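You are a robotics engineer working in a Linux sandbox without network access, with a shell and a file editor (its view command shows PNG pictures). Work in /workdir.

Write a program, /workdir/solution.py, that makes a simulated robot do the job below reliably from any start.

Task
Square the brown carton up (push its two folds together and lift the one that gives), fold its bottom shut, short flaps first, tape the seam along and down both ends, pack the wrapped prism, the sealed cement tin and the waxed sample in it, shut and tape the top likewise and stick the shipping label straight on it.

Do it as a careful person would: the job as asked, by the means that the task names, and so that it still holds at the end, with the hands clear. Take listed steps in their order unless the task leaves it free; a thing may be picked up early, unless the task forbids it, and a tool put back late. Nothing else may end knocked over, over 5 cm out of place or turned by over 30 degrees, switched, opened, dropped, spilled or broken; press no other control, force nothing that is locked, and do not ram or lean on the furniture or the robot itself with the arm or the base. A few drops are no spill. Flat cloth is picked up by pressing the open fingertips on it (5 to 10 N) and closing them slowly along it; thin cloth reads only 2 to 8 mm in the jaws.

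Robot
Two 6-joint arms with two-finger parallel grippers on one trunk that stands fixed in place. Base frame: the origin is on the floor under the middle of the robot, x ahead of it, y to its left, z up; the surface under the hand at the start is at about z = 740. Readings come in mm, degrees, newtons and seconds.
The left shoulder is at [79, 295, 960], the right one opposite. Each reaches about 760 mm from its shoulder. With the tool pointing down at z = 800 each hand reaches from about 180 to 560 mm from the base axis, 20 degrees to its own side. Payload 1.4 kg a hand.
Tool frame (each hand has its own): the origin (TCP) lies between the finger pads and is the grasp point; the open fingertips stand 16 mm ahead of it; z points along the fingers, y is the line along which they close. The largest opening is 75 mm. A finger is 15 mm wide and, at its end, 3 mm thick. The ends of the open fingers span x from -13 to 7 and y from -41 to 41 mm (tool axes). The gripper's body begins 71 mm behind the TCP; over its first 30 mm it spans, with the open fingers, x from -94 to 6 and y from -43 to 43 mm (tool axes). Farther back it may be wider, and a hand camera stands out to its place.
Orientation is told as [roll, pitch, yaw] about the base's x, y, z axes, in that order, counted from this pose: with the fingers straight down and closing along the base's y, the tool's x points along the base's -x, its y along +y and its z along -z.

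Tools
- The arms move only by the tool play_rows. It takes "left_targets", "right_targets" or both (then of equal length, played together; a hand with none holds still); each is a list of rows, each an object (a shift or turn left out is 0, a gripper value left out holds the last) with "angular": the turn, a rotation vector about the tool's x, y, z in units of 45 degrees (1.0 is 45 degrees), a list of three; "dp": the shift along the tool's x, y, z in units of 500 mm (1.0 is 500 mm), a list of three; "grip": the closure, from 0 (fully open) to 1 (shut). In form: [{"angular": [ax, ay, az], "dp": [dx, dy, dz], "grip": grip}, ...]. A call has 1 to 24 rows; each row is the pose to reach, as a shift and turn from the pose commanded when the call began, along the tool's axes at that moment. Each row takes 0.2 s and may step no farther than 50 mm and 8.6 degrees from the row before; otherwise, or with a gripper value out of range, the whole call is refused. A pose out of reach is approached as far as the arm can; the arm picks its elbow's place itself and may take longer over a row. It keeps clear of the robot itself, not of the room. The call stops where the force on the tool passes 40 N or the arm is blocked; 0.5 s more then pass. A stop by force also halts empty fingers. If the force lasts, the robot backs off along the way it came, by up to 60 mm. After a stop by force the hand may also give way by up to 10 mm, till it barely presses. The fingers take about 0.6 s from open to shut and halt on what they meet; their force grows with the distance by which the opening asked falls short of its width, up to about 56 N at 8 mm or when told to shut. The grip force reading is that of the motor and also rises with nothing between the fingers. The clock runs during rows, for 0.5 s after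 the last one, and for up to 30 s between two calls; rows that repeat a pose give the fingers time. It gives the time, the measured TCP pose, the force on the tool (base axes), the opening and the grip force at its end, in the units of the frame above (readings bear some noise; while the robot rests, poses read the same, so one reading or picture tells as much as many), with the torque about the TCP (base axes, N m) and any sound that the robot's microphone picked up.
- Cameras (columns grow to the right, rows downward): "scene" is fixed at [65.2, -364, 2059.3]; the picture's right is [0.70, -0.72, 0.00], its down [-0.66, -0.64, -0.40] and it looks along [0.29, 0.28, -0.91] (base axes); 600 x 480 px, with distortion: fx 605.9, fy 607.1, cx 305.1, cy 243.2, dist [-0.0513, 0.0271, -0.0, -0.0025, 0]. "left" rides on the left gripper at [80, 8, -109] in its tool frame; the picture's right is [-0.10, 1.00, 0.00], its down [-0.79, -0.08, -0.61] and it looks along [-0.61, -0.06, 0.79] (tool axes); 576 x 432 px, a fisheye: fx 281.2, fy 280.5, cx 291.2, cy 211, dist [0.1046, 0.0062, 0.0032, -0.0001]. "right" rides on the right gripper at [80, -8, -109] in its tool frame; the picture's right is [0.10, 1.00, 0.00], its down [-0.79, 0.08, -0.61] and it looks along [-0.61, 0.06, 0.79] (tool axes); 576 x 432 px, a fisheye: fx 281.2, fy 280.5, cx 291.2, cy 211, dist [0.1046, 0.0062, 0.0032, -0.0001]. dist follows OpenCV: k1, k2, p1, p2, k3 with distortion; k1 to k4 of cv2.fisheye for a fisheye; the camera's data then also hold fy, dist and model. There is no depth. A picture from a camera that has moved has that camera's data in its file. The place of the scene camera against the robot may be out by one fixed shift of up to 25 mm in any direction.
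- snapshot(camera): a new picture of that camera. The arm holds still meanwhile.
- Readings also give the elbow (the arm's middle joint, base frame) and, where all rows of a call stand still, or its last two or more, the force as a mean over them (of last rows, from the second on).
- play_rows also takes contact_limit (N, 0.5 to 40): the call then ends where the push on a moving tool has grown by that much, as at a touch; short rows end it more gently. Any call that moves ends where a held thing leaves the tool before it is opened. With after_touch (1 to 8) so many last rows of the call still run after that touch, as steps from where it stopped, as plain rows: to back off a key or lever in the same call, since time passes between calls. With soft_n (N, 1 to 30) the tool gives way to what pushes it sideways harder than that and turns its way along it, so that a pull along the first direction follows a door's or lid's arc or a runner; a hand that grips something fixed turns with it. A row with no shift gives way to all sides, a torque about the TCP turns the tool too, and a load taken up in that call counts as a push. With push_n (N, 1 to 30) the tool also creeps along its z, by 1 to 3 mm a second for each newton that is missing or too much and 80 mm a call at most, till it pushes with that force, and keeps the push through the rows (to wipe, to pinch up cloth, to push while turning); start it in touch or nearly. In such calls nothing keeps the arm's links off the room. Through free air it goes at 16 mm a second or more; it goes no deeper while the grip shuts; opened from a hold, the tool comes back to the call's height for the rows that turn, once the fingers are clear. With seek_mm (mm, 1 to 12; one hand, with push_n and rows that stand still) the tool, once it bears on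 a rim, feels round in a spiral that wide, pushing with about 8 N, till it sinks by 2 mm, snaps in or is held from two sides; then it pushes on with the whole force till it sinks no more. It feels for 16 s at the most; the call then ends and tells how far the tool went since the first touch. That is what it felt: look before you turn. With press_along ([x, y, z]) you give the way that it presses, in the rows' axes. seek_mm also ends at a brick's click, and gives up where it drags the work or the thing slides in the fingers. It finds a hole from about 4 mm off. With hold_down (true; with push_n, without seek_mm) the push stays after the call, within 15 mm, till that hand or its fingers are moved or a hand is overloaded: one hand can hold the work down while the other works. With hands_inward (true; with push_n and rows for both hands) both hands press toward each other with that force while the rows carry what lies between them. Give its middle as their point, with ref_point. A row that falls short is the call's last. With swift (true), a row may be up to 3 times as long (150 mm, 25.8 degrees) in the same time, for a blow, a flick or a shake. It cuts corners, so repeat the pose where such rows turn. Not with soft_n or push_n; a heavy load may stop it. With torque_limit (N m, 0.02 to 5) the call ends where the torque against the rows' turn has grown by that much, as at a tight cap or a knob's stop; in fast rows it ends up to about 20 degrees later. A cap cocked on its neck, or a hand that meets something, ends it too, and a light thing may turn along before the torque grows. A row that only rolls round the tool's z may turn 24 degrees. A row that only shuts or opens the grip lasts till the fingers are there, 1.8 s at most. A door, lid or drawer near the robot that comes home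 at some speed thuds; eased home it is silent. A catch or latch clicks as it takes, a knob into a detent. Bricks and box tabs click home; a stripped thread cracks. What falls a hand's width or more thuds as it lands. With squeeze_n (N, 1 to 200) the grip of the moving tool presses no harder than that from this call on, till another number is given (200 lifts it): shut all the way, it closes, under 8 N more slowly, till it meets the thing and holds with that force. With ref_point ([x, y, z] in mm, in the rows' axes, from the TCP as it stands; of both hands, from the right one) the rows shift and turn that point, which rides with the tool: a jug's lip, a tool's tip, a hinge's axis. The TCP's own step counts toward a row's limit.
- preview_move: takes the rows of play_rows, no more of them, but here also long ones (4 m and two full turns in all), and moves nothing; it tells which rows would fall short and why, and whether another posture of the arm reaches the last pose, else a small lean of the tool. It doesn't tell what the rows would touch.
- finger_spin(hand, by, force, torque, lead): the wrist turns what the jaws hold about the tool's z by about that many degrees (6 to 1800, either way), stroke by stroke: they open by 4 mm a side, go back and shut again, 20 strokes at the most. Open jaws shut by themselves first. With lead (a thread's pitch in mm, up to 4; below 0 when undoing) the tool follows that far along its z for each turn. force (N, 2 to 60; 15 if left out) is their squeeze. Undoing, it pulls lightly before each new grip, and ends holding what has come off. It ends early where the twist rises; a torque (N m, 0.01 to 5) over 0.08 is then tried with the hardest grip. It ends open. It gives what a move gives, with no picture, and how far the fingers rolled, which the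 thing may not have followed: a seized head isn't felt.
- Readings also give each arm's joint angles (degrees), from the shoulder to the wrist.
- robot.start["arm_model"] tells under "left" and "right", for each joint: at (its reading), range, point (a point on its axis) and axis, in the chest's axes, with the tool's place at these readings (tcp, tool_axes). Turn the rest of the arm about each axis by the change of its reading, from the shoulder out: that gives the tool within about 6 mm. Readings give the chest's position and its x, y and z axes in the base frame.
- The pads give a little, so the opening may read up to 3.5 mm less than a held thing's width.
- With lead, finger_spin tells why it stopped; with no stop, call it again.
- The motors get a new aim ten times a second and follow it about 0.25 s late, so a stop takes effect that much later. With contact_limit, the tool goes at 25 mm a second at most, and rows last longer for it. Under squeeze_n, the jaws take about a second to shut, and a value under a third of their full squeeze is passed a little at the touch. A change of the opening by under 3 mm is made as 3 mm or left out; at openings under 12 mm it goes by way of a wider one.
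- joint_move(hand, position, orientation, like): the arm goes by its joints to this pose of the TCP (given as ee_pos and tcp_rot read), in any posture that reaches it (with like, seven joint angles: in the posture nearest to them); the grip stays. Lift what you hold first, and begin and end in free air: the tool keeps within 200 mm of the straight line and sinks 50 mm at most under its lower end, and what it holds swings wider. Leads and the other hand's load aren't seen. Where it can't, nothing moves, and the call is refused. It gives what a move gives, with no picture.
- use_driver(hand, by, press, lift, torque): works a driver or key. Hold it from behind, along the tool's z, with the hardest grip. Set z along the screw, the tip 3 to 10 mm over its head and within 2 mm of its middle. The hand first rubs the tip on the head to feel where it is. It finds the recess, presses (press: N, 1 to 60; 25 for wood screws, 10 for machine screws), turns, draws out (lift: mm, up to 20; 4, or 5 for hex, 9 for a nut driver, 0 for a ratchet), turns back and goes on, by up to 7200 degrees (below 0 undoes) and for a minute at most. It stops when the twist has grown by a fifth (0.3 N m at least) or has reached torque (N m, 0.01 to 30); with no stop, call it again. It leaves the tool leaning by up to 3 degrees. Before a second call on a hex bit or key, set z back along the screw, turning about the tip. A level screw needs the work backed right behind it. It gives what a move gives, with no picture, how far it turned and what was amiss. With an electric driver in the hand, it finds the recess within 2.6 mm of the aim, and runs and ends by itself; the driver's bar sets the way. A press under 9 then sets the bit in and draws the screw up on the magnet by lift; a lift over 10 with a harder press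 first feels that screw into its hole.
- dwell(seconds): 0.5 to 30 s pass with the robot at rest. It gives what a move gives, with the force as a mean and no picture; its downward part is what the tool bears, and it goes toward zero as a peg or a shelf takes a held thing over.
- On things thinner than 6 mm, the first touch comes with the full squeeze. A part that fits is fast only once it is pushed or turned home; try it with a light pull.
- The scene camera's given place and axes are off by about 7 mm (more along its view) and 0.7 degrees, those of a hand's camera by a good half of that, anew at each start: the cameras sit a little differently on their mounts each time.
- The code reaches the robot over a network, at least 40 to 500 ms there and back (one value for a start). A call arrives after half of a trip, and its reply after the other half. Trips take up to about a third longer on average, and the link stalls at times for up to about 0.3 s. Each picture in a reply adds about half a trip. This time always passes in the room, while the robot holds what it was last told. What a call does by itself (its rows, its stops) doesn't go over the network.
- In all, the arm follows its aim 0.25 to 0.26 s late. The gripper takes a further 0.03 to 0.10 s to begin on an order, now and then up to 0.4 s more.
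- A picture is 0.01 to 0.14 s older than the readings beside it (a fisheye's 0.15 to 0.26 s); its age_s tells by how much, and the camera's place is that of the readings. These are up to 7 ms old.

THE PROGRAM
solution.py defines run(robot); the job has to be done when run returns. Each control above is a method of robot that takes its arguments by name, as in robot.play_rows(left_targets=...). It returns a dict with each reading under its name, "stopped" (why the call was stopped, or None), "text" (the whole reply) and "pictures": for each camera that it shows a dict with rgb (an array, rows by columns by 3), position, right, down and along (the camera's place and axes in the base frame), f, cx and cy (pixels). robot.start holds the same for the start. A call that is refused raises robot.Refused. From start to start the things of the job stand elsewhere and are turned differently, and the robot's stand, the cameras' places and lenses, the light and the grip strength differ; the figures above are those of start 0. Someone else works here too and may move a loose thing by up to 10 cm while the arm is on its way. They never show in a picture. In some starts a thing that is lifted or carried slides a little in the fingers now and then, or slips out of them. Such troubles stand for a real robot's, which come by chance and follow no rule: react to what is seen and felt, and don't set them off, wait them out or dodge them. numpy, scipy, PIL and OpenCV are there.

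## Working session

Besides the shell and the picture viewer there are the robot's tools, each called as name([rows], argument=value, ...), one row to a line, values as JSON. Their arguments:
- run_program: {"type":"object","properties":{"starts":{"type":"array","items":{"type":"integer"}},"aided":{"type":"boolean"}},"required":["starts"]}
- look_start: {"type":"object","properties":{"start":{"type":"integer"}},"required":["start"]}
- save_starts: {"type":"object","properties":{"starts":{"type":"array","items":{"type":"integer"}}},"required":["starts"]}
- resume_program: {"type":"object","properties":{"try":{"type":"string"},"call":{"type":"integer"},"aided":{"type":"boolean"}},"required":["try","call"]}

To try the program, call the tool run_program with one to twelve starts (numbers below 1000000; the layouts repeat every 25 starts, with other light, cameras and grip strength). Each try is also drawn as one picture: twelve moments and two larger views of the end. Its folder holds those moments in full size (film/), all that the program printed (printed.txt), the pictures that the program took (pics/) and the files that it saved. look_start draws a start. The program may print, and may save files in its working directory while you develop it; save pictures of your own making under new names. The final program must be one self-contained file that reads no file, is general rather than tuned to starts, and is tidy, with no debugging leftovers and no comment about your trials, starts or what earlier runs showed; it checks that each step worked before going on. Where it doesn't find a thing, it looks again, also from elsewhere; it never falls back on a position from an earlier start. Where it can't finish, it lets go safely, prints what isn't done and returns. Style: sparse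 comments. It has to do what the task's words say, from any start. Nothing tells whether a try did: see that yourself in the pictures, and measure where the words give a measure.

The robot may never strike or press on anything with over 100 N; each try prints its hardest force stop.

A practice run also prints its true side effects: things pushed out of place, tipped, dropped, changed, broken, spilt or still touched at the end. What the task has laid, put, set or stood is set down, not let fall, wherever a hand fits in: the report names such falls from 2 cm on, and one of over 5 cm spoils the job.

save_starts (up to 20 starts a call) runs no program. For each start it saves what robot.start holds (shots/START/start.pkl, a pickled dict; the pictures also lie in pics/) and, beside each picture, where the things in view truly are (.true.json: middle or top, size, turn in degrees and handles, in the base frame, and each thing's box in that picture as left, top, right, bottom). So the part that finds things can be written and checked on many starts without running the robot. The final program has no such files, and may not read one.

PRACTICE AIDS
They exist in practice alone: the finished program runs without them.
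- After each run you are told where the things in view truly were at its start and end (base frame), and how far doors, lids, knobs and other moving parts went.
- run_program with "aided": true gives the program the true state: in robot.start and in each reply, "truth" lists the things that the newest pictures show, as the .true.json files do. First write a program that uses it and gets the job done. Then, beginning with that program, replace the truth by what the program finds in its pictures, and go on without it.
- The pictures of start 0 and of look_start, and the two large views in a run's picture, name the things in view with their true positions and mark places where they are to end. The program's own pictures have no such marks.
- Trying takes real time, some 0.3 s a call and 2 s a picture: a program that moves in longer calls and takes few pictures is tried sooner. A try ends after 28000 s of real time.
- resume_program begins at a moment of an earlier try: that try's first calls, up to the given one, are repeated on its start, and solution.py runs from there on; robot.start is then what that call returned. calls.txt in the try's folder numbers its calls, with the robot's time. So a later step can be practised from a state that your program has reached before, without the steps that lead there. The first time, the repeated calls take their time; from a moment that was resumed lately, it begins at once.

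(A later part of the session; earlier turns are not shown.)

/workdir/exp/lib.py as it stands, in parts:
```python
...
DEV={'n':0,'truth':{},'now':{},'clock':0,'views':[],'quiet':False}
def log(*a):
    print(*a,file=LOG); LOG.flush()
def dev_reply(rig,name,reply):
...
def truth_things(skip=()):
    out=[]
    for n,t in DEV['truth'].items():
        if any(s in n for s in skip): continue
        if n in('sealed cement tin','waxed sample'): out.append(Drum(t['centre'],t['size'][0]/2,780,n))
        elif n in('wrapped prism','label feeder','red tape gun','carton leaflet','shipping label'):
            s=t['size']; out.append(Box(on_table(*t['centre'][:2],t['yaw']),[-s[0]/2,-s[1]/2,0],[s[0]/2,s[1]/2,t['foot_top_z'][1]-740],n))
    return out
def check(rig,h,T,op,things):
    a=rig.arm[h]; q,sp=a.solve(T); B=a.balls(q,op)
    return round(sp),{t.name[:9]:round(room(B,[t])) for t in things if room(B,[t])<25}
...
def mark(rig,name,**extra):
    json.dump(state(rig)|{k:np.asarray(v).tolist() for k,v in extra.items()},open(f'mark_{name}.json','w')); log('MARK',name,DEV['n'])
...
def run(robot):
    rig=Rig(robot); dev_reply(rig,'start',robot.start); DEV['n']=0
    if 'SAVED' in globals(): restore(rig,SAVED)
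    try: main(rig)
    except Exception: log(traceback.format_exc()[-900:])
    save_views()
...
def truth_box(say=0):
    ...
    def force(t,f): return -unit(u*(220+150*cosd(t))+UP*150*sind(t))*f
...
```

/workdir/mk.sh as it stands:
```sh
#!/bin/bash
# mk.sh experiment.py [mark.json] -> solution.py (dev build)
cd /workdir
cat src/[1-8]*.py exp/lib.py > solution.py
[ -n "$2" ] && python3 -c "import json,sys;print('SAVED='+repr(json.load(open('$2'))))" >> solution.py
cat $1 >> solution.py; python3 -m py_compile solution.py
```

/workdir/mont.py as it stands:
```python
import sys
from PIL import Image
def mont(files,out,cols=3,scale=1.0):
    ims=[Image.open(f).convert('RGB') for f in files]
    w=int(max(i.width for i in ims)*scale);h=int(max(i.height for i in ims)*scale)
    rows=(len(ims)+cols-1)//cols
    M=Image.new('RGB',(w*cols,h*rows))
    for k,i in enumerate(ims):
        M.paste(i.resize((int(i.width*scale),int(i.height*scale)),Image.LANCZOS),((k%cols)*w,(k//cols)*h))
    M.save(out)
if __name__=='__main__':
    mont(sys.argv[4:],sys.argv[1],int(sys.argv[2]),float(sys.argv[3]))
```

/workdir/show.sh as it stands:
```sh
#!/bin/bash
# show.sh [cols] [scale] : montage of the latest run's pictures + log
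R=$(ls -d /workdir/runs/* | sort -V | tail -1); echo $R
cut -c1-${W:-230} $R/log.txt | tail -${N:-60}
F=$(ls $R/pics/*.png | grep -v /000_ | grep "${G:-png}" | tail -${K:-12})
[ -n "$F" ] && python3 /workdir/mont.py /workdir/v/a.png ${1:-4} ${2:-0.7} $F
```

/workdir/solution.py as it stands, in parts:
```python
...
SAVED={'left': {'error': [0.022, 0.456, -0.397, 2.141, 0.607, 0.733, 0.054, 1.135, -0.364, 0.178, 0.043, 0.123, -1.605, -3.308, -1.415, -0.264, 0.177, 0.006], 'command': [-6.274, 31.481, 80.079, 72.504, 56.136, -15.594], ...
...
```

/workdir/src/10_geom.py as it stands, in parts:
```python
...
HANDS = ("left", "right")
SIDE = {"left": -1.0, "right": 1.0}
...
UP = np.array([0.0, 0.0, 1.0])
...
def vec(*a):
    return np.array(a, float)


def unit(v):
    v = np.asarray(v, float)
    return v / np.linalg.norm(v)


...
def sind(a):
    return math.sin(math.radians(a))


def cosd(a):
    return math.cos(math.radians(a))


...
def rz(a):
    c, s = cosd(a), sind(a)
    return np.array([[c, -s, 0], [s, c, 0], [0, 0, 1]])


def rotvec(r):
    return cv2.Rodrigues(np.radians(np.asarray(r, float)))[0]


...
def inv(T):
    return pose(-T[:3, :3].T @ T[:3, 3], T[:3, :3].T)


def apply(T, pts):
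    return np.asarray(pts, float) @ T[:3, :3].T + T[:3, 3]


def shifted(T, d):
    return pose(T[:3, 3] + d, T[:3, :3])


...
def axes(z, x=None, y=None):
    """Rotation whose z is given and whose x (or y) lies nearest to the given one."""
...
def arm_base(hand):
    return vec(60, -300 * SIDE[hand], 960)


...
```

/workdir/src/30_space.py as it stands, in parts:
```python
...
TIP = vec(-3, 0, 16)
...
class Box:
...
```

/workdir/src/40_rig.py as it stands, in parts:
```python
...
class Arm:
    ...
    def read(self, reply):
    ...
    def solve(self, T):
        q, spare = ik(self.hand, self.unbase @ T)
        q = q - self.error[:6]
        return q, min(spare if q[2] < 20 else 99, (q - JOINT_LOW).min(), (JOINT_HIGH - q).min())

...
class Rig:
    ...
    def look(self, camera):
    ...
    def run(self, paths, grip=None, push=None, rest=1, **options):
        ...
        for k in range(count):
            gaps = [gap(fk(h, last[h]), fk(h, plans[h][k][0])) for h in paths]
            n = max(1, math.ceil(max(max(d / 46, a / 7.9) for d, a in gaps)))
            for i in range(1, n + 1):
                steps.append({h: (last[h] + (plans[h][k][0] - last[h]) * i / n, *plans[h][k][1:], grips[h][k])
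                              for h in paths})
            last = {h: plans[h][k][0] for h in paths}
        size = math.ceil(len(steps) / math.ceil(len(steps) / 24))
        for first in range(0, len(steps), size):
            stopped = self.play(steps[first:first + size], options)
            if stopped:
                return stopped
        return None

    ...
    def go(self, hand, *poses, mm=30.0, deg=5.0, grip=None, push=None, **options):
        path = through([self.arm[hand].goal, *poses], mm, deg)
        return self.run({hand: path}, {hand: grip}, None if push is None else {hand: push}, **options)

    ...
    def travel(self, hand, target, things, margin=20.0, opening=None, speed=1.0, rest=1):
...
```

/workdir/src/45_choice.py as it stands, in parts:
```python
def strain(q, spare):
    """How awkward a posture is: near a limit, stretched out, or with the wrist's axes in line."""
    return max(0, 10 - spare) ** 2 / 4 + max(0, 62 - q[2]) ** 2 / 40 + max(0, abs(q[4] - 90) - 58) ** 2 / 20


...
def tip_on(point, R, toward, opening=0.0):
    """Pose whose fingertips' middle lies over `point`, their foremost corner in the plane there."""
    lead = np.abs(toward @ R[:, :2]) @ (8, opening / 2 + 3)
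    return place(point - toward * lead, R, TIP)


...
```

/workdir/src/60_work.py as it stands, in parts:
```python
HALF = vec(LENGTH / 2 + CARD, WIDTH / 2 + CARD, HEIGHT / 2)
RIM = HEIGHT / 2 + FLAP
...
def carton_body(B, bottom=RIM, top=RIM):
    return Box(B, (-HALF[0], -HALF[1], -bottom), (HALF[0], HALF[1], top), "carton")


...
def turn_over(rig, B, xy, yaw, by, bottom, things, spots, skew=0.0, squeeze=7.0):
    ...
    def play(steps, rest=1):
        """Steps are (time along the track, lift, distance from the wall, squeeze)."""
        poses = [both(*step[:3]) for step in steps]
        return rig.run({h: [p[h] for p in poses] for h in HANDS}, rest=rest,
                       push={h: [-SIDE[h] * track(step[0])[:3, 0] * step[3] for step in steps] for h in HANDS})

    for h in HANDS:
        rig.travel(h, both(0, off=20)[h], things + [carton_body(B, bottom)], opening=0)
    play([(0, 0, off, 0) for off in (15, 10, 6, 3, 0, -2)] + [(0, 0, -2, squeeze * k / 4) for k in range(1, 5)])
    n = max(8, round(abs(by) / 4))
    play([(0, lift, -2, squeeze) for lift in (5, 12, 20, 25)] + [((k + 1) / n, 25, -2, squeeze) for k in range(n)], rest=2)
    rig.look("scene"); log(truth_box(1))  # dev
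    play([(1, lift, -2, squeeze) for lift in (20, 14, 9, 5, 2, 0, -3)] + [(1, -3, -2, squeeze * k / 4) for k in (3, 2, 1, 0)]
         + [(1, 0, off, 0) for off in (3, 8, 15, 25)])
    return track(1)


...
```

resume_program(try="036_start28", call=63, aided=true)

```text
start 28: the program ran to its end; ended at 161 s after 9 calls; force stops 0; side effects: none; picture: runs/044_start28/film.png
truly, at the start (base frame, mm): brown carton middle [462.0, -30.0, 742.0], turned -95.0 degrees; wrapped prism middle [276.0, 168.0, 760.0], turned 108.0 degrees; brown carton inside top [418.0, -26.0, 818.0], turned -95.0 degrees; sealed cement tin middle [375.0, 173.0, 760.0], turned 152.0 degrees; waxed sample middle [329.0, 332.0, 760.0], turned 135.0 degrees; shipping label middle [459.0, 256.0, 815.0], turned -72.0 degrees; brown carton front bottom flap middle [373.0, -22.0, 742.0], turned to 0.0 degrees (shut 90.0, open 0.0); brown carton left bottom flap middle [381.0, 13.0, 748.0], turned to 0.0 degrees (shut 90.0, open 0.0); brown carton back bottom flap middle [359.0, -171.0, 751.0], turned to 0.0 degrees (shut 90.0, open 0.0); label feeder middle [484.0, 264.0, 777.0], turned -72.0 degrees; brown carton left wall middle [465.0, 5.0, 748.0], turned to 2.0 degrees (shut 90.0, open 0.0); brown carton back wall middle [448.0, -180.0, 751.0], turned to 178.0 degrees (shut 90.0, open 0.0); brown carton left top flap middle [550.0, -4.0, 748.0], turned to 0.0 degrees (shut 90.0, open 0.0); brown carton front top flap middle [550.0, -39.0, 742.0], turned to 0.0 degrees (shut 90.0, open 0.0); brown carton back top flap middle [536.0, -188.0, 751.0], turned to 0.0 degrees (shut 90.0, open 0.0)
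truly, at the end (base frame, mm): brown carton middle [470.0, -29.0, 742.0], turned -92.0 degrees; wrapped prism middle [276.0, 168.0, 760.0], turned 108.0 degrees; sealed cement tin middle [375.0, 173.0, 760.0], turned 152.0 degrees; waxed sample middle [329.0, 332.0, 760.0], turned 135.0 degrees; shipping label middle [459.0, 256.0, 815.0], turned -72.0 degrees; brown carton left bottom flap middle [388.0, 59.0, 814.0], turned to 0.6 degrees (shut 90.0, open 0.0); brown carton left wall middle [473.0, 56.0, 814.0], turned to 69.1 degrees (shut 90.0, open 0.0); brown carton right wall middle [464.0, -167.0, 813.0], turned to 69.1 degrees (shut 90.0, open 0.0); brown carton back bottom flap middle [379.0, -79.0, 886.0], turned to 0.0 degrees (shut 90.0, open 0.0); brown carton back wall middle [467.0, -82.0, 886.0], turned to 110.9 degrees (shut 90.0, open 0.0); brown carton right top flap middle [549.0, -171.0, 813.0], turned to -0.0 degrees (shut 90.0, open 0.0); brown carton right bottom flap middle [379.0, -164.0, 813.0], turned to -0.0 degrees (shut 90.0, open 0.0); brown carton left top flap middle [558.0, 52.0, 814.0], turned to 1.3 degrees (shut 90.0, open 0.0); brown carton front bottom flap middle [381.0, -25.0, 742.0], turned to 0.5 degrees (shut 90.0, open 0.0); brown carton back top flap middle [556.0, -86.0, 886.0], turned to 0.0 degrees (shut 90.0, open 0.0); brown carton front top flap middle [558.0, -33.0, 742.0], turned to 0.0 degrees (shut 90.0, open 0.0)
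truly, parts that move: brown carton front bottom flap turns from 90 (shut) to 0 (open) degrees: 0 at the start, 0 to 0.6 on the way, 0.5 at the end; brown carton left bottom flap turns from 90 (shut) to 0 (open) degrees: 0 at the start, 0 to 0.6 on the way, 0.6 at the end; brown carton back bottom flap turns from 90 (shut) to 0 (open) degrees: 0 at the start, 0 to 0 on the way, 0 at the end; brown carton left wall turns from 90 (shut) to 0 (open) degrees: 2 at the start, 2 to 85.4 on the way, 69.1 at the end; brown carton back wall turns from 90 (shut) to 0 (open) degrees: 178 at the start, 94.6 to 178 on the way, 110.9 at the end; brown carton left top flap turns from 90 (shut) to 0 (open) degrees: 0 at the start, 0 to 1.3 on the way, 1.3 at the end; brown carton front top flap turns from 90 (shut) to 0 (open) degrees: 0 at the start, 0 to 0 on the way, 0 at the end; brown carton back top flap turns from 90 (shut) to 0 (open) degrees: 0 at the start, 0 to 0 on the way, 0 at the end
```

```bash
cd /workdir && ./show.sh
```

```text
/workdir/runs/044_start28
hold 0 -10 [inf, np.float64(11.8)]
hold -20 -30 [np.float64(11.2), np.float64(13.8)]
hold -35 -40 [np.float64(10.1), np.float64(15.7)]
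box [469.  -40.9 817.7] yaw -92.4 spin -90.0 tip -0.2 th 80.9
box [468.4 -55.6 813.8] yaw -92.4 spin -90.0 tip -0.1 th 69.1
MARK stand 72
```

```bash
cd /workdir && python3 - <<'E'
s=open('src/40_rig.py').read()
s=s.replace("""        for first in range(0, len(steps), size):
            stopped = self.play(steps[first:first + size], options)
""","""        size = DEV.get("chunk") or size  # dev
        for first in range(0, len(steps), size):
            stopped = self.play(steps[first:first + size], options)
            if DEV.get("chunk"): DEV["trace"](self)  # dev
""")
open('src/40_rig.py','w').write(s)
s=open('src/60_work.py').read()
s=s.replace("    n = max(8, round(abs(by) / 4))\n","    n = max(8, round(abs(by) / 4))\n    DEV['chunk'] = DEV.get('tumble')  # dev\n").replace('    rig.look("scene"); log(truth_box(1))  # dev','    DEV["chunk"] = 0; rig.look("scene"); log(truth_box(1))  # dev')
open('src/60_work.py','w').write(s)
s=open('dev.py').read()
s=s.replace("def log(*a)","DEV={}\ndef log(*a)")
open('dev.py','w').write(s)
E
cat >> exp/lib.py <<'E'
def ints(v): return ' '.join(str(int(round(x))) for x in v)
def flaps(end='bottom'): return ' '.join(str(round(DEV['now'][n]['now'])) if n in DEV['now'] else '-' for k in('right','left','front','back') for n in[f'brown carton {k} {end} flap'])
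def trace(rig,name=''):
    rig.look('scene'); B=truth_box()
    if B is None: return log(name,'unseen')
    log(name,DEV['n'],ints(B[:3,3]),truth_box(1).split(']')[1].replace('spin','sp'),'|',' , '.join(ints(apply(inv(B)@rig.arm[h].now,TIP))+' F '+ints(rig.arm[h].force) for h in HANDS),'|',flaps(DEV.get('end','bottom')))
DEV['trace']=trace
E
cat > exp/e20.py <<'E'
def main(rig):
    DEV['quiet']=True; rig.look('scene'); B=truth_box(); TH=truth_things(); DEV['tumble']=3
    turn_over(rig,B,vec(430,-110),-85,-90,RIM,TH,[(0,0,-10),(10,-20,-30),(30,-35,-40),(60,-50,-40)],9)
    rig.look('scene'); log(truth_box(1)); mark(rig,'stand')
E
./mk.sh exp/e20.py runs/036_start28/mark_over.json
```

```text
(no output)
```

resume_program(try="036_start28", call=63, aided=true)

```text
start 28: the program ran to its end; ended at 171 s after 27 calls; force stops 0; side effects: none; picture: runs/045_start28/film.png
truly, at the start (base frame, mm): brown carton middle [462.0, -30.0, 742.0], turned -95.0 degrees; wrapped prism middle [276.0, 168.0, 760.0], turned 108.0 degrees; brown carton inside top [418.0, -26.0, 818.0], turned -95.0 degrees; sealed cement tin middle [375.0, 173.0, 760.0], turned 152.0 degrees; waxed sample middle [329.0, 332.0, 760.0], turned 135.0 degrees; shipping label middle [459.0, 256.0, 815.0], turned -72.0 degrees; brown carton front bottom flap middle [373.0, -22.0, 742.0], turned to 0.0 degrees (shut 90.0, open 0.0); brown carton left bottom flap middle [381.0, 13.0, 748.0], turned to 0.0 degrees (shut 90.0, open 0.0); brown carton back bottom flap middle [359.0, -171.0, 751.0], turned to 0.0 degrees (shut 90.0, open 0.0); label feeder middle [484.0, 264.0, 777.0], turned -72.0 degrees; brown carton left wall middle [465.0, 5.0, 748.0], turned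 to 2.0 degrees (shut 90.0, open 0.0); brown carton back wall middle [448.0, -180.0, 751.0], turned to 178.0 degrees (shut 90.0, open 0.0); brown carton left top flap middle [550.0, -4.0, 748.0], turned to 0.0 degrees (shut 90.0, open 0.0); brown carton front top flap middle [550.0, -39.0, 742.0], turned to 0.0 degrees (shut 90.0, open 0.0); brown carton back top flap middle [536.0, -188.0, 751.0], turned to 0.0 degrees (shut 90.0, open 0.0)
truly, at the end (base frame, mm): brown carton middle [468.0, 0.0, 742.0], turned -96.0 degrees; wrapped prism middle [276.0, 168.0, 760.0], turned 108.0 degrees; sealed cement tin middle [375.0, 173.0, 760.0], turned 152.0 degrees; waxed sample middle [329.0, 332.0, 760.0], turned 135.0 degrees; shipping label middle [459.0, 256.0, 815.0], turned -72.0 degrees; brown carton left bottom flap middle [391.0, 86.0, 811.0], turned to 0.5 degrees (shut 90.0, open 0.0); brown carton left wall middle [476.0, 78.0, 812.0], turned to 63.2 degrees (shut 90.0, open 0.0); brown carton back bottom flap middle [373.0, -58.0, 879.0], turned to 0.1 degrees (shut 90.0, open 0.0); brown carton back wall middle [461.0, -67.0, 879.0], turned to 116.8 degrees (shut 90.0, open 0.0); brown carton right wall middle [453.0, -144.0, 810.0], turned to 63.2 degrees (shut 90.0, open 0.0); brown carton right top flap middle [538.0, -153.0, 810.0], turned to -0.0 degrees (shut 90.0, open 0.0); brown carton left top flap middle [560.0, 69.0, 811.0], turned to 1.2 degrees (shut 90.0, open 0.0); brown carton front bottom flap middle [379.0, 9.0, 742.0], turned to 0.5 degrees (shut 90.0, open 0.0); brown carton back top flap middle [550.0, -75.0, 879.0], turned to 0.1 degrees (shut 90.0, open 0.0); brown carton right bottom flap middle [369.0, -136.0, 810.0], turned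 to -0.0 degrees (shut 90.0, open 0.0); brown carton front top flap middle [556.0, -8.0, 742.0], turned to 0.0 degrees (shut 90.0, open 0.0)
truly, parts that move: brown carton front bottom flap turns from 90 (shut) to 0 (open) degrees: 0 at the start, 0 to 0.6 on the way, 0.5 at the end; brown carton left bottom flap turns from 90 (shut) to 0 (open) degrees: 0 at the start, 0 to 0.6 on the way, 0.5 at the end; brown carton back bottom flap turns from 90 (shut) to 0 (open) degrees: 0 at the start, 0 to 0.1 on the way, 0.1 at the end; brown carton left wall turns from 90 (shut) to 0 (open) degrees: 2 at the start, 2 to 85.4 on the way, 63.2 at the end; brown carton back wall turns from 90 (shut) to 0 (open) degrees: 178 at the start, 94.6 to 178 on the way, 116.8 at the end; brown carton left top flap turns from 90 (shut) to 0 (open) degrees: 0 at the start, 0 to 1.3 on the way, 1.2 at the end; brown carton front top flap turns from 90 (shut) to 0 (open) degrees: 0 at the start, 0 to 0 on the way, 0 at the end; brown carton back top flap turns from 90 (shut) to 0 (open) degrees: 0 at the start, 0 to 0.1 on the way, 0.1 at the end
```

```bash
cd /workdir && ./show.sh
```

```text
/workdir/runs/045_start28
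hold 0 -10 [inf, np.float64(11.8)]
hold -20 -30 [np.float64(11.2), np.float64(13.8)]
hold -35 -40 [np.float64(10.1), np.float64(15.7)]
 69 465 -27 828  yaw -95.1 sp -90.1 tip 4.7 th 85.2 | -111 -32 -31 F 0 5 -2 , 114 -32 -30 F 0 -5 -2 | 0 1 1 0
 71 465 -31 855  yaw -95.1 sp -90.0 tip 19.5 th 61.8 | -85 -57 -37 F 4 3 -1 , 117 -9 -28 F 0 -2 -1 | 0 1 1 0
 73 466 -23 815  yaw -95.7 sp -90.1 tip -0.3 th 72.0 | -75 -98 -41 F 4 2 0 , 120 -122 -25 F -3 1 0 | 0 0 0 0
 75 466 -23 815  yaw -95.7 sp -90.1 tip -0.3 th 72.0 | -64 -123 -43 F 4 1 -1 , 130 -144 -18 F -4 1 0 | 0 0 0 0
 77 466 -23 815  yaw -95.7 sp -90.1 tip -0.3 th 72.0 | -54 -136 -44 F 4 0 0 , 140 -156 -9 F -4 2 -1 | 0 0 0 0
 79 466 -23 815  yaw -95.7 sp -90.1 tip -0.3 th 72.0 | -43 -141 -43 F 4 0 -1 , 152 -156 -2 F -3 1 0 | 0 0 0 0
 81 466 -23 815  yaw -95.7 sp -90.1 tip -0.3 th 72.0 | -32 -135 -43 F 4 0 -1 , 163 -148 6 F -3 1 0 | 0 0 0 0
 83 466 -23 815  yaw -95.7 sp -90.1 tip -0.3 th 72.0 | -22 -123 -43 F 0 0 0 , 174 -129 12 F -3 1 0 | 0 0 0 0
 85 466 -23 815  yaw -95.7 sp -90.1 tip -0.3 th 72.0 | -15 -114 -40 F 0 1 2 , 181 -112 18 F -2 1 1 | 0 0 0 0
 87 466 -23 815  yaw -95.7 sp -90.1 tip -0.3 th 72.0 | -15 -114 -40 F 0 1 1 , 181 -112 18 F -2 1 1 | 0 0 0 0
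box [465.5 -22.7 815. ] yaw -95.7 spin -90.1 tip -0.3 th 72.0
box [464.5 -33.3 810.8] yaw -95.7 spin -90.1 tip -0.3 th 63.2
MARK stand 90
```

```bash
cd /workdir && cat > exp/e21.py <<'E'
def main(rig):
    C=np.array(SAVED['C']); DEV['quiet']=True; h='right'; a=rig.arm[h]
    TH=truth_things()+[Box(C,(-110,-127,0),(260,127,13),'flat')]
    p0=apply(C,(150,-35,0)); r=unit((p0-arm_base(h))*(1,1,0)); d=np.cross(UP,r)
    for way in (0,45,90,135,180):
        out=[]
        for lean in (8,15,21,27,33,40):
            n=vec(sind(lean)*cosd(way),sind(lean)*sind(way),cosd(lean))
            base=rotvec(unit(np.cross(n,UP))*lean)
            opts=[axes(-UP,x=rz(k)@-r)@base for k in range(-100,101,20)]
            R=max(opts,key=lambda R:a.solve(tip_on(p0+UP*30,R,-UP))[1])
            P=lambda s,z:tip_on(p0+UP*z+d*s,R,-UP)
            rig.travel(h,P(0,35),TH,opening=0); rig.run({h:[P(0,z) for z in(28,20,15,12,12,12)]},push={h:[UP*0]*4+[-UP*5,-UP*9]},rest=1)
            s0=apply(a.now,TIP)@d; z0=apply(a.now,TIP)[2]-apply(P(0,12),TIP)[2]
            rig.go(h,P(25,12),mm=5,push=-UP*9,rest=2)
            out.append(f"{lean}: s{apply(a.now,TIP)@d-s0:.0f} z{z0:.1f} F{a.force@d:.1f}/{a.force[2]:.0f}")
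            rig.run({h:[P(10,12),P(10,20),P(0,35)]})
        log(way,' | '.join(out))
E
./mk.sh exp/e21.py exp/m20_cal.json
```

```text
(no output)
```

resume_program(try="010_start20", call=32, aided=true)

```text
start 20: the program ran to its end; ended at 290 s after 120 calls; force stops 0; side effects: none; picture: runs/046_start20/film.png
truly, at the start (base frame, mm): brown carton middle [463.0, -23.0, 742.0], turned -74.0 degrees; wrapped prism middle [385.0, 274.0, 760.0], turned -79.0 degrees; brown carton inside top [420.0, -35.0, 818.0], turned -74.0 degrees; sealed cement tin middle [476.0, 202.0, 760.0], turned -155.0 degrees; waxed sample middle [526.0, 292.0, 760.0], turned -165.0 degrees; shipping label middle [624.0, 200.0, 815.0], turned -95.0 degrees; brown carton left bottom flap middle [371.0, -13.0, 748.0], turned to 0.0 degrees (shut 90.0, open 0.0); brown carton front bottom flap middle [377.0, -48.0, 742.0], turned to 0.0 degrees (shut 90.0, open 0.0); brown carton left wall middle [453.0, 11.0, 748.0], turned to 2.0 degrees (shut 90.0, open 0.0); brown carton back bottom flap middle [419.0, -191.0, 751.0], turned to 0.0 degrees (shut 90.0, open 0.0); brown carton back wall middle [505.0, -167.0, 751.0], turned to 178.0 degrees (shut 90.0, open 0.0); brown carton left top flap middle [534.0, 35.0, 748.0], turned to 0.0 degrees (shut 90.0, open 0.0); brown carton front top flap middle [548.0, 2.0, 742.0], turned to 0.0 degrees (shut 90.0, open 0.0); label feeder middle [650.0, 198.0, 777.0], turned -95.0 degrees; brown carton back top flap middle [590.0, -142.0, 751.0], turned to 0.0 degrees (shut 90.0, open 0.0)
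truly, at the end (base frame, mm): brown carton middle [447.0, 88.0, 742.0], turned -91.0 degrees; wrapped prism middle [384.0, 279.0, 760.0], turned -80.0 degrees; brown carton inside top [403.0, 89.0, 818.0], turned -91.0 degrees; sealed cement tin middle [476.0, 223.0, 760.0], turned -154.0 degrees; waxed sample middle [526.0, 292.0, 760.0], turned -165.0 degrees; shipping label middle [624.0, 200.0, 815.0], turned -95.0 degrees; brown carton back wall middle [444.0, -62.0, 751.0], turned to 178.0 degrees (shut 90.0, open 0.0); brown carton back top flap middle [533.0, -64.0, 751.0], turned to 0.0 degrees (shut 90.0, open 0.0); brown carton back bottom flap middle [355.0, -60.0, 751.0], turned to 0.0 degrees (shut 90.0, open 0.0); brown carton front top flap middle [536.0, 86.0, 742.0], turned to -0.0 degrees (shut 90.0, open 0.0); brown carton front bottom flap middle [359.0, 90.0, 742.0], turned to 0.0 degrees (shut 90.0, open 0.0); brown carton left wall middle [448.0, 123.0, 748.0], turned to 2.0 degrees (shut 90.0, open 0.0); brown carton left top flap middle [533.0, 121.0, 748.0], turned to 0.0 degrees (shut 90.0, open 0.0); brown carton left bottom flap middle [363.0, 125.0, 748.0], turned to 0.0 degrees (shut 90.0, open 0.0); red tape gun middle [709.0, -426.0, 769.0], turned 6.0 degrees; label feeder middle [650.0, 198.0, 777.0], turned -95.0 degrees
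truly, parts that move: brown carton left bottom flap turns from 90 (shut) to 0 (open) degrees: 0 at the start, 0 to 0 on the way, 0 at the end; brown carton front bottom flap turns from 90 (shut) to 0 (open) degrees: 0 at the start, 0 to 0 on the way, 0 at the end; brown carton left wall turns from 90 (shut) to 0 (open) degrees: 2 at the start, 2 to 2 on the way, 2 at the end; brown carton back bottom flap turns from 90 (shut) to 0 (open) degrees: 0 at the start, 0 to 0 on the way, 0 at the end; brown carton back wall turns from 90 (shut) to 0 (open) degrees: 178 at the start, 178 to 178 on the way, 178 at the end; brown carton left top flap turns from 90 (shut) to 0 (open) degrees: 0 at the start, 0 to 0 on the way, 0 at the end; brown carton front top flap turns from 90 (shut) to 0 (open) degrees: 0 at the start, 0 to 0 on the way, -0 at the end; brown carton back top flap turns from 90 (shut) to 0 (open) degrees: 0 at the start, 0 to 0 on the way, 0 at the end
```

```bash
cd /workdir && ./show.sh
```

```text
/workdir/runs/046_start20
0 8: s2 z-1.8 F-3.7/10 | 15: s2 z-1.8 F-3.3/11 | 21: s2 z-1.7 F-4.1/10 | 27: s3 z-1.4 F-4.7/8 | 33: s2 z-1.6 F-4.1/8 | 40: s2 z-1.3 F-4.7/9
45 8: s3 z-2.6 F-4.0/8 | 15: s2 z-2.5 F-3.7/7 | 21: s4 z-2.3 F-3.9/8 | 27: s7 z-2.6 F-4.1/7 | 33: s7 z-2.5 F-4.4/8 | 40: s8 z-2.9 F-4.0/8
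90 8: s4 z-3.1 F-3.7/7 | 15: s5 z-3.4 F-4.3/7 | 21: s7 z-3.6 F-3.9/8 | 27: s9 z-4.1 F-4.4/7 | 33: s10 z-4.5 F-4.2/8 | 40: s10 z-4.8 F-4.2/7
135 8: s5 z-4.9 F-3.9/7 | 15: s8 z-5.4 F-3.5/7 | 21: s9 z-5.9 F-4.3/7 | 27: s11 z-6.6 F-3.9/6 | 33: s11 z-7.4 F-4.5/7 | 40: s12 z-7.8 F-5.0/7
180 8: s7 z-6.1 F-4.5/7 | 15: s8 z-6.9 F-5.2/7 | 21: s7 z-7.4 F-4.9/7 | 27: s9 z-7.8 F-5.6/7 | 33: s10 z-8.3 F-5.8/7 | 40: s9 z-3.3 F-7.6/11ls: cannot access '/workdir/runs/046_start20/pics/*.png': No such file or directory
```

```bash
cd /workdir && cat > exp/e19.py <<'E'
def main(rig):
    DEV['quiet']=True; rig.look('scene'); B=truth_box(); log(truth_box(1)); things=truth_things()
    u,v=B[:3,0],B[:3,2]
    h='right'; a=rig.arm[h]
    T=lambda s,z:tip_on(apply(B,(60,-HALF[1]-z,-20+s)),axes(-UP+v*.5-u*.2,x=-v),-UP)
    rig.travel(h,T(0,20),things+[carton_body(B)],opening=0); rig.run({h:[T(0,z) for z in(12,6,2,0,0)]},push={h:[UP*0]*4+[-UP*3]}); trace(rig,'top')
    rig.go(h,T(-20,0),mm=5,push=-UP*3); trace(rig,'drag'); rig.go(h,T(-20,30))
    def P(h,y,off): return shifted(tip_on(apply(B,(SIDE[h]*HALF[0]-y*.1,y,0)),RR[h],-SIDE[h]*u),u*SIDE[h]*off)
    def play(steps):
        rig.run({h:[P(h,y0+y-SIDE[h]*8,off) for y,off,f in steps] for h in HANDS},push={h:[-SIDE[h]*u*s[2] for s in steps] for h in HANDS},rest=2)
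    y0=-25
    for fv,dn,x in ((.3,.1,-v),(.3,.35,-v),(.8,.1,-v),(.1,.8,-v),(.3,.35,-UP)):
        rig.look('scene'); B=truth_box(); u,v=B[:3,0],B[:3,2]
        RR={'left':axes(u-UP*.5+v*.2,x=-v),'right':axes(-u+v*fv-UP*dn,x=x)}
        for h in HANDS: rig.travel(h,P(h,y0,15),things+[carton_body(B)],opening=0)
        log(fv,dn,[check(rig,h,P(h,y0+20,0),0,things) for h in HANDS])
        play([(0,15,0),(0,8,0),(0,2,0),(0,-2,0),(0,-2,3),(0,-2,6)]); trace(rig,' sq')
        play([(8,-2,6),(16,-2,6)]); trace(rig,' dn')
        play([(0,-2,6),(0,-2,3),(0,-2,0),(0,8,0),(0,25,0)])
E
./mk.sh exp/e19.py runs/036_start28/mark_over.json
```

```text
(no output)
```

resume_program(try="036_start28", call=63, aided=true)

```text
start 28: the program ran to its end; ended at 209 s after 47 calls; force stops 0; side effects: none; picture: runs/047_start28/film.png
truly, at the start (base frame, mm): brown carton middle [462.0, -30.0, 742.0], turned -95.0 degrees; wrapped prism middle [276.0, 168.0, 760.0], turned 108.0 degrees; brown carton inside top [418.0, -26.0, 818.0], turned -95.0 degrees; sealed cement tin middle [375.0, 173.0, 760.0], turned 152.0 degrees; waxed sample middle [329.0, 332.0, 760.0], turned 135.0 degrees; shipping label middle [459.0, 256.0, 815.0], turned -72.0 degrees; brown carton front bottom flap middle [373.0, -22.0, 742.0], turned to 0.0 degrees (shut 90.0, open 0.0); brown carton left bottom flap middle [381.0, 13.0, 748.0], turned to 0.0 degrees (shut 90.0, open 0.0); brown carton back bottom flap middle [359.0, -171.0, 751.0], turned to 0.0 degrees (shut 90.0, open 0.0); label feeder middle [484.0, 264.0, 777.0], turned -72.0 degrees; brown carton left wall middle [465.0, 5.0, 748.0], turned to 2.0 degrees (shut 90.0, open 0.0); brown carton back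 wall middle [448.0, -180.0, 751.0], turned to 178.0 degrees (shut 90.0, open 0.0); brown carton left top flap middle [550.0, -4.0, 748.0], turned to 0.0 degrees (shut 90.0, open 0.0); brown carton front top flap middle [550.0, -39.0, 742.0], turned to 0.0 degrees (shut 90.0, open 0.0); brown carton back top flap middle [536.0, -188.0, 751.0], turned to 0.0 degrees (shut 90.0, open 0.0)
truly, at the end (base frame, mm): brown carton middle [471.0, 5.0, 742.0], turned -92.0 degrees; wrapped prism middle [276.0, 168.0, 760.0], turned 108.0 degrees; sealed cement tin middle [375.0, 173.0, 760.0], turned 152.0 degrees; waxed sample middle [329.0, 332.0, 760.0], turned 135.0 degrees; shipping label middle [459.0, 256.0, 815.0], turned -72.0 degrees; brown carton left wall middle [474.0, 93.0, 815.0], turned to 71.0 degrees (shut 90.0, open 0.0); brown carton right wall middle [465.0, -131.0, 814.0], turned to 71.0 degrees (shut 90.0, open 0.0); brown carton left bottom flap middle [389.0, 96.0, 815.0], turned to 0.6 degrees (shut 90.0, open 0.0); brown carton right bottom flap middle [380.0, -127.0, 814.0], turned to 0.2 degrees (shut 90.0, open 0.0); brown carton left top flap middle [559.0, 88.0, 815.0], turned to 1.2 degrees (shut 90.0, open 0.0); brown carton right top flap middle [550.0, -134.0, 814.0], turned to -0.0 degrees (shut 90.0, open 0.0); brown carton back wall middle [469.0, -43.0, 887.0], turned to 109.0 degrees (shut 90.0, open 0.0); label feeder middle [484.0, 264.0, 777.0], turned -72.0 degrees; brown carton back bottom flap middle [380.0, -40.0, 887.0], turned to 0.0 degrees (shut 90.0, open 0.0); brown carton back top flap middle [557.0, -47.0, 887.0], turned to 0.1 degrees (shut 90.0, open 0.0); brown carton front bottom flap middle [382.0, 9.0, 742.0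], turned to 1.0 degrees (shut 90.0, open 0.0)
truly, parts that move: brown carton front bottom flap turns from 90 (shut) to 0 (open) degrees: 0 at the start, 0 to 2.9 on the way, 1 at the end; brown carton left bottom flap turns from 90 (shut) to 0 (open) degrees: 0 at the start, 0 to 0.6 on the way, 0.6 at the end; brown carton back bottom flap turns from 90 (shut) to 0 (open) degrees: 0 at the start, 0 to 0 on the way, 0 at the end; brown carton left wall turns from 90 (shut) to 0 (open) degrees: 2 at the start, 2 to 85.2 on the way, 71 at the end; brown carton back wall turns from 90 (shut) to 0 (open) degrees: 178 at the start, 94.8 to 178 on the way, 109 at the end; brown carton left top flap turns from 90 (shut) to 0 (open) degrees: 0 at the start, 0 to 1.3 on the way, 1.2 at the end; brown carton front top flap turns from 90 (shut) to 0 (open) degrees: 0 at the start, 0 to 0.1 on the way, 0.1 at the end; brown carton back top flap turns from 90 (shut) to 0 (open) degrees: 0 at the start, 0 to 0.1 on the way, 0.1 at the end
```

```bash
cd /workdir && ./show.sh
```

```text
/workdir/runs/047_start28
box [464.3 -26.3 818.5] yaw -95.4 spin -90.0 tip -0.2 th 85.2
top 67 464 -26 819  yaw -95.4 sp -90.0 tip -0.2 th 85.2 | -262 -89 -71 F 2 -1 -1 , 60 -81 -21 F -1 0 4 | 0 1 1 0
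drag 69 458 -29 820  yaw -96.3 sp -87.1 tip -0.1 th 83.3 | -264 -91 -65 F -1 -1 -1 , 62 -80 -23 F 3 1 2 | 0 1 3 0
0.3 0.1 [(26, {'label fee': 11}), (14, {})]
 sq 75 464 -31 819  yaw -96.0 sp -90.0 tip 0.3 th 82.3 | -112 -17 -1 F 3 5 -1 , 118 -26 -4 F 0 -5 0 | 0 1 1 0
 dn 77 467 -31 818  yaw -94.4 sp -90.1 tip -0.0 th 83.2 | -113 -1 -2 F 0 6 2 , 117 -24 -3 F -2 -7 5 | 0 1 1 0
0.3 0.35 [(26, {'label fee': 12}), (24, {})]
 sq 83 465 -34 823  yaw -95.1 sp -90.0 tip 2.3 th 83.3 | -113 -16 -1 F 3 5 -1 , 117 -23 -4 F 1 -5 0 | 0 1 1 0
 dn 85 465 -34 832  yaw -95.2 sp -90.1 tip 6.8 th 77.8 | -113 -3 -1 F 0 5 2 , 113 11 -4 F -1 -5 0 | 0 1 1 0
0.8 0.1 [(26, {'label fee': 10}), (-11, {})]
!! spare right -6.9 [ -1.5  53.2 139.6 -94.9  42.8  78.9]
 sq 91 465 -33 828  yaw -95.6 sp -90.0 tip 7.5 th 59.7 | -103 -22 -2 F 3 2 0 , 110 15 -9 F -1 -2 -1 | 0 1 1 0
!! spare right -9.4 [ -1.2  57.5 137.8 -97.4  43.1  78.9]
 dn 93 460 -32 810  yaw -96.5 sp -90.0 tip 1.6 th 54.2 | -101 -18 -4 F -1 1 3 , 109 14 -5 F -1 -1 1 | 0 1 1 0
!! spare right -6.9 [ -1.5  53.2 139.6 -94.9  42.8  78.9]
0.1 0.8 [(26, {'shipping ': 22, 'label fee': 3}), (38, {})]
 sq 99 465 -20 812  yaw -94.9 sp -89.9 tip -0.2 th 66.8 | -106 -19 1 F 3 6 1 , 125 -30 0 F 2 -7 -1 | 0 1 1 0
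 dn 101 465 -22 811  yaw -94.6 sp -90.0 tip -0.4 th 63.9 | -105 -15 1 F 0 4 5 , 120 -15 1 F 0 -6 1 | 0 1 1 0
0.3 0.35 [(26, {'shipping ': 18, 'label fee': 4}), (27, {})]
 sq 107 473 -25 837  yaw -90.0 sp -90.0 tip 10.8 th 60.9 | -106 -17 -6 F 2 2 0 , 106 14 -23 F 0 -2 0 | 0 1 1 0
 dn 109 473 -27 835  yaw -90.0 sp -90.1 tip 10.2 th 60.3 | -112 -1 -10 F -1 3 2 , 102 23 -22 F 0 -4 1 | 0 1 1 0
```

```bash
cd /workdir && cat > exp/e21.py <<'E'
def main(rig):
    C=np.array(SAVED['C']); DEV['quiet']=True; h='right'; a=rig.arm[h]
    TH=truth_things()+[Box(C,(-110,-127,0),(260,127,13),'flat')]; sg=1
    for name,at,op,ways in (('wall',(5,-20,0),0,(0,45,90,135,180)),('wall',(-10,0,0),30,(0,180)),('lflap',(5,-85,0),0,(0,)),('kflap',(120,-85,0),0,(0,))):
      p0=apply(C,at); r=unit((p0-arm_base(h))*(1,1,0))
      for way in ways:
        out=[]
        for lean in (12,17,21,25,29,35):
            sg=-sg; d=np.cross(UP,r)*sg
            n=vec(sind(lean)*cosd(way),sind(lean)*sind(way),cosd(lean))
            base=rotvec(unit(np.cross(n,UP))*lean)
            opts=[axes(-UP,x=rz(k)@-r)@base for k in range(-100,101,20)]
            R=min(opts,key=lambda R:strain(*a.solve(tip_on(p0+UP*30,R,-UP))))
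            P=lambda s,z:tip_on(p0+UP*z+d*s,R,-UP,op)
            rig.travel(h,P(0,35),TH,opening=op); rig.run({h:[P(0,z) for z in(28,20,14,10,10,10)]},push={h:[UP*0]*4+[-UP*4,-UP*7]},rest=1)
            s0=apply(a.now,TIP)@d
            rig.go(h,P(18,10),mm=5,push=-UP*7,rest=2)
            out.append(f"{lean}: s{apply(a.now,TIP)@d-s0:.0f} F{a.force@d:.1f}/{a.force[2]:.0f}")
            rig.run({h:[P(6,10),P(6,20),P(0,35)]})
        log(name,op,way,' | '.join(out))
E
./mk.sh exp/e21.py exp/m20_cal.json
```

```text
(no output)
```

resume_program(try="010_start20", call=32, aided=true)

```text
start 20: the program ran to its end; ended at 451 s after 219 calls; force stops 0; side effects: none; picture: runs/048_start20/film.png
truly, at the start (base frame, mm): brown carton middle [463.0, -23.0, 742.0], turned -74.0 degrees; wrapped prism middle [385.0, 274.0, 760.0], turned -79.0 degrees; brown carton inside top [420.0, -35.0, 818.0], turned -74.0 degrees; sealed cement tin middle [476.0, 202.0, 760.0], turned -155.0 degrees; waxed sample middle [526.0, 292.0, 760.0], turned -165.0 degrees; shipping label middle [624.0, 200.0, 815.0], turned -95.0 degrees; brown carton left bottom flap middle [371.0, -13.0, 748.0], turned to 0.0 degrees (shut 90.0, open 0.0); brown carton front bottom flap middle [377.0, -48.0, 742.0], turned to 0.0 degrees (shut 90.0, open 0.0); brown carton left wall middle [453.0, 11.0, 748.0], turned to 2.0 degrees (shut 90.0, open 0.0); brown carton back bottom flap middle [419.0, -191.0, 751.0], turned to 0.0 degrees (shut 90.0, open 0.0); brown carton back wall middle [505.0, -167.0, 751.0], turned to 178.0 degrees (shut 90.0, open 0.0); brown carton left top flap middle [534.0, 35.0, 748.0], turned to 0.0 degrees (shut 90.0, open 0.0); brown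 carton front top flap middle [548.0, 2.0, 742.0], turned to 0.0 degrees (shut 90.0, open 0.0); label feeder middle [650.0, 198.0, 777.0], turned -95.0 degrees; brown carton back top flap middle [590.0, -142.0, 751.0], turned to 0.0 degrees (shut 90.0, open 0.0)
truly, at the end (base frame, mm): brown carton middle [456.0, -16.0, 742.0], turned -74.0 degrees; wrapped prism middle [385.0, 274.0, 760.0], turned -79.0 degrees; brown carton inside top [413.0, -28.0, 819.0], turned -74.0 degrees; sealed cement tin middle [476.0, 202.0, 760.0], turned -155.0 degrees; waxed sample middle [526.0, 292.0, 760.0], turned -165.0 degrees; shipping label middle [624.0, 200.0, 815.0], turned -95.0 degrees; brown carton back bottom flap middle [412.0, -184.0, 751.0], turned to 0.5 degrees (shut 90.0, open 0.0); brown carton back wall middle [498.0, -160.0, 751.0], turned to 178.0 degrees (shut 90.0, open 0.0); brown carton front bottom flap middle [371.0, -40.0, 742.0], turned to 0.0 degrees (shut 90.0, open 0.0); brown carton left bottom flap middle [365.0, -5.0, 748.0], turned to 0.4 degrees (shut 90.0, open 0.0); brown carton back top flap middle [583.0, -136.0, 751.0], turned to 0.0 degrees (shut 90.0, open 0.0); brown carton left wall middle [447.0, 18.0, 748.0], turned to 2.0 degrees (shut 90.0, open 0.0); brown carton front top flap middle [542.0, 8.0, 742.0], turned to -0.0 degrees (shut 90.0, open 0.0); brown carton left top flap middle [528.0, 41.0, 748.0], turned to 0.0 degrees (shut 90.0, open 0.0); red tape gun middle [709.0, -426.0, 769.0], turned 6.0 degrees; label feeder middle [650.0, 198.0, 777.0], turned -95.0 degrees
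truly, parts that move: brown carton left bottom flap turns from 90 (shut) to 0 (open) degrees: 0 at the start, 0 to 0.4 on the way, 0.4 at the end; brown carton front bottom flap turns from 90 (shut) to 0 (open) degrees: 0 at the start, 0 to 0 on the way, 0 at the end; brown carton left wall turns from 90 (shut) to 0 (open) degrees: 2 at the start, 2 to 2 on the way, 2 at the end; brown carton back bottom flap turns from 90 (shut) to 0 (open) degrees: 0 at the start, 0 to 0.5 on the way, 0.5 at the end; brown carton back wall turns from 90 (shut) to 0 (open) degrees: 178 at the start, 178 to 178 on the way, 178 at the end; brown carton left top flap turns from 90 (shut) to 0 (open) degrees: 0 at the start, 0 to 0 on the way, 0 at the end; brown carton front top flap turns from 90 (shut) to 0 (open) degrees: 0 at the start, 0 to 0 on the way, -0 at the end; brown carton back top flap turns from 90 (shut) to 0 (open) degrees: 0 at the start, 0 to 0 on the way, 0 at the end
```

```bash
cd /workdir && ./show.sh 2>/dev/null
```

```text
/workdir/runs/048_start20
wall 0 0 12: s2 F-3.5/8 | 17: s2 F-3.0/8 | 21: s2 F-3.6/6 | 25: s2 F-3.0/8 | 29: s2 F-3.7/7 | 35: s3 F-3.8/7
wall 0 45 12: s2 F-3.0/9 | 17: s2 F-3.5/7 | 21: s2 F-2.9/8 | 25: s2 F-3.1/7 | 29: s1 F-3.3/7 | 35: s2 F-3.5/7
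wall 0 90 12: s2 F-3.8/7 | 17: s2 F-3.6/7 | 21: s2 F-4.1/7 | 25: s2 F-3.8/6 | 29: s1 F-4.2/7 | 35: s4 F-4.4/7
wall 0 135 12: s1 F-3.9/7 | 17: s3 F-3.3/6 | 21: s2 F-4.3/6 | 25: s2 F-4.1/6 | 29: s3 F-4.9/6 | 35: s2 F-4.7/6
wall 0 180 12: s3 F-3.7/6 | 17: s6 F-3.8/5 | 21: s5 F-3.5/7 | 25: s3 F-4.0/6 | 29: s4 F-4.1/6 | 35: s6 F-4.4/5
wall 30 0 12: s1 F-2.4/10 | 17: s2 F-2.8/7 | 21: s1 F-2.4/7 | 25: s2 F-2.6/7 | 29: s1 F-3.9/7 | 35: s2 F-3.7/7
wall 30 180 12: s1 F-3.4/7 | 17: s2 F-3.2/7 | 21: s2 F-4.3/7 | 25: s4 F-4.1/7 | 29: s1 F-4.3/5 | 35: s6 F-4.4/7
lflap 0 0 12: s1 F-3.0/8 | 17: s2 F-3.8/7 | 21: s1 F-3.7/6 | 25: s4 F-3.5/8 | 29: s1 F-4.1/7 | 35: s2 F-3.3/7
kflap 0 0 12: s2 F-2.9/8 | 17: s3 F-3.8/8 | 21: s2 F-3.5/6 | 25: s4 F-4.3/8 | 29: s2 F-4.3/8 | 35: s3 F-3.9/8
```

```bash
cd /workdir && python3 - <<'E'
s=open('exp/e19.py').read()
a=s.index("    T=lambda s,z"); b=s.index("    def P(h,y,off)")
s=s[:a]+s[b:]
s=s.replace("((.3,.1,-v),(.3,.35,-v),(.8,.1,-v),(.1,.8,-v),(.3,.35,-UP))","((.5,.1,-v),(.5,.35,-v),(.3,.8,-v))").replace("y0=-25","y0=-10")
open('exp/e22.py','w').write(s)
E
./mk.sh exp/e22.py runs/037_start20/mark_over.json
```

```text
(no output)
```

resume_program(try="037_start20", call=63, aided=true)

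```text
start 20: the program ran to its end; ended at 162 s after 25 calls; force stops 0; side effects: none; picture: runs/049_start20/film.png
truly, at the start (base frame, mm): brown carton middle [463.0, -23.0, 742.0], turned -74.0 degrees; wrapped prism middle [385.0, 274.0, 760.0], turned -79.0 degrees; brown carton inside top [420.0, -35.0, 818.0], turned -74.0 degrees; sealed cement tin middle [476.0, 202.0, 760.0], turned -155.0 degrees; waxed sample middle [526.0, 292.0, 760.0], turned -165.0 degrees; shipping label middle [624.0, 200.0, 815.0], turned -95.0 degrees; brown carton left bottom flap middle [371.0, -13.0, 748.0], turned to 0.0 degrees (shut 90.0, open 0.0); brown carton front bottom flap middle [377.0, -48.0, 742.0], turned to 0.0 degrees (shut 90.0, open 0.0); brown carton left wall middle [453.0, 11.0, 748.0], turned to 2.0 degrees (shut 90.0, open 0.0); brown carton back bottom flap middle [419.0, -191.0, 751.0], turned to 0.0 degrees (shut 90.0, open 0.0); brown carton back wall middle [505.0, -167.0, 751.0], turned to 178.0 degrees (shut 90.0, open 0.0); brown carton left top flap middle [534.0, 35.0, 748.0], turned to 0.0 degrees (shut 90.0, open 0.0); brown carton front top flap middle [548.0, 2.0, 742.0], turned to 0.0 degrees (shut 90.0, open 0.0); label feeder middle [650.0, 198.0, 777.0], turned -95.0 degrees; brown carton back top flap middle [590.0, -142.0, 751.0], turned to 0.0 degrees (shut 90.0, open 0.0)
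truly, at the end (base frame, mm): brown carton middle [510.0, -13.0, 742.0], turned -71.0 degrees; wrapped prism middle [385.0, 274.0, 760.0], turned -79.0 degrees; brown carton inside top [468.0, -27.0, 818.0], turned -71.0 degrees; sealed cement tin middle [476.0, 202.0, 760.0], turned -155.0 degrees; waxed sample middle [526.0, 292.0, 760.0], turned -165.0 degrees; shipping label middle [624.0, 200.0, 815.0], turned -95.0 degrees; brown carton right wall middle [552.0, -137.0, 816.0], turned to 75.2 degrees (shut 90.0, open 0.0); brown carton left wall middle [480.0, 75.0, 817.0], turned to 75.2 degrees (shut 90.0, open 0.0); brown carton right bottom flap middle [472.0, -164.0, 816.0], turned to -0.0 degrees (shut 90.0, open 0.0); brown carton left bottom flap middle [400.0, 47.0, 817.0], turned to 0.0 degrees (shut 90.0, open 0.0); brown carton right top flap middle [633.0, -110.0, 816.0], turned to 0.0 degrees (shut 90.0, open 0.0); brown carton left top flap middle [561.0, 101.0, 816.0], turned to 1.3 degrees (shut 90.0, open 0.0); brown carton back wall middle [523.0, -49.0, 890.0], turned to 104.8 degrees (shut 90.0, open 0.0); brown carton back bottom flap middle [438.0, -78.0, 890.0], turned to 0.0 degrees (shut 90.0, open 0.0); brown carton front bottom flap middle [426.0, -42.0, 742.0], turned to 1.1 degrees (shut 90.0, open 0.0); brown carton back top flap middle [607.0, -21.0, 890.0], turned to 0.0 degrees (shut 90.0, open 0.0)
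truly, parts that move: brown carton left bottom flap turns from 90 (shut) to 0 (open) degrees: 0 at the start, 0 to 0 on the way, 0 at the end; brown carton front bottom flap turns from 90 (shut) to 0 (open) degrees: 0 at the start, 0 to 1.3 on the way, 1.1 at the end; brown carton left wall turns from 90 (shut) to 0 (open) degrees: 2 at the start, 2 to 135 on the way, 75.2 at the end; brown carton back bottom flap turns from 90 (shut) to 0 (open) degrees: 0 at the start, 0 to 0 on the way, 0 at the end; brown carton back wall turns from 90 (shut) to 0 (open) degrees: 178 at the start, 45 to 178 on the way, 104.8 at the end; brown carton left top flap turns from 90 (shut) to 0 (open) degrees: 0 at the start, 0 to 6.2 on the way, 1.3 at the end; brown carton front top flap turns from 90 (shut) to 0 (open) degrees: 0 at the start, 0 to 0.4 on the way, 0.4 at the end; brown carton back top flap turns from 90 (shut) to 0 (open) degrees: 0 at the start, 0 to 0 on the way, 0 at the end
```

```bash
cd /workdir && K=6 ./show.sh 3 .7 2>/dev/null; cat runs/049*/printed.txt | tail -5
```

```text
/workdir/runs/049_start20
box [485.5 -14.7 818.5] yaw -65.7 spin -90.1 tip -0.2 th 85.5
0.5 0.1 [(29, {}), (4, {'red tape ': 19})]
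 sq 69 489 -15 818  yaw -64.3 sp -90.1 tip -0.2 th 85.2 | -115 -2 0 F -4 6 2 , 117 -16 -9 F 5 -6 -2 | 0 0 1 0
 dn 71 489 -13 819  yaw -64.3 sp -90.0 tip -0.2 th 86.5 | -116 17 -3 F -4 6 2 , 117 -10 -8 F 0 -4 4 | 0 0 1 0
!! spare right -4.6 [ -2.7  94.   13.3  84.9   5.7 -13.5]
0.5 0.35 [(29, {}), (16, {})]
 sq 77 499 -24 819  yaw -64.7 sp -90.0 tip -0.2 th 85.3 | -115 -1 0 F -4 6 2 , 117 -20 -2 F 5 -7 0 | 0 0 1 0
 dn 79 498 -23 819  yaw -64.7 sp -89.9 tip -0.2 th 86.7 | -116 17 -2 F -4 6 2 , 116 -11 -3 F 0 -4 4 | 0 0 1 0
!! spare right -9.4 [ -2.5  89.2  13.3  82.6  17.9 -12.4]
0.3 0.8 [(30, {}), (-34, {})]
!! spare right -46.5 [  1.5  83.5  13.3  93.2  38.6 -21.3]
 sq 85 519 -29 830  yaw -64.3 sp -89.9 tip 5.8 th 79.6 | -115 -2 -14 F -4 6 2 , 112 -1 -29 F 0 -5 0 | 0 0 1 0
!! spare right -36.1 [  3.2  84.2  13.3  90.4  38.3 -18.6]
 dn 87 515 -30 819  yaw -69.0 sp -90.0 tip -0.1 th 87.3 | -116 17 -19 F -4 7 2 , 111 14 -27 F 1 -7 1 | 0 0 1 0
!! spare right -52.1 [  0.6  83.6  13.3  94.3  38.7 -22.8]
```

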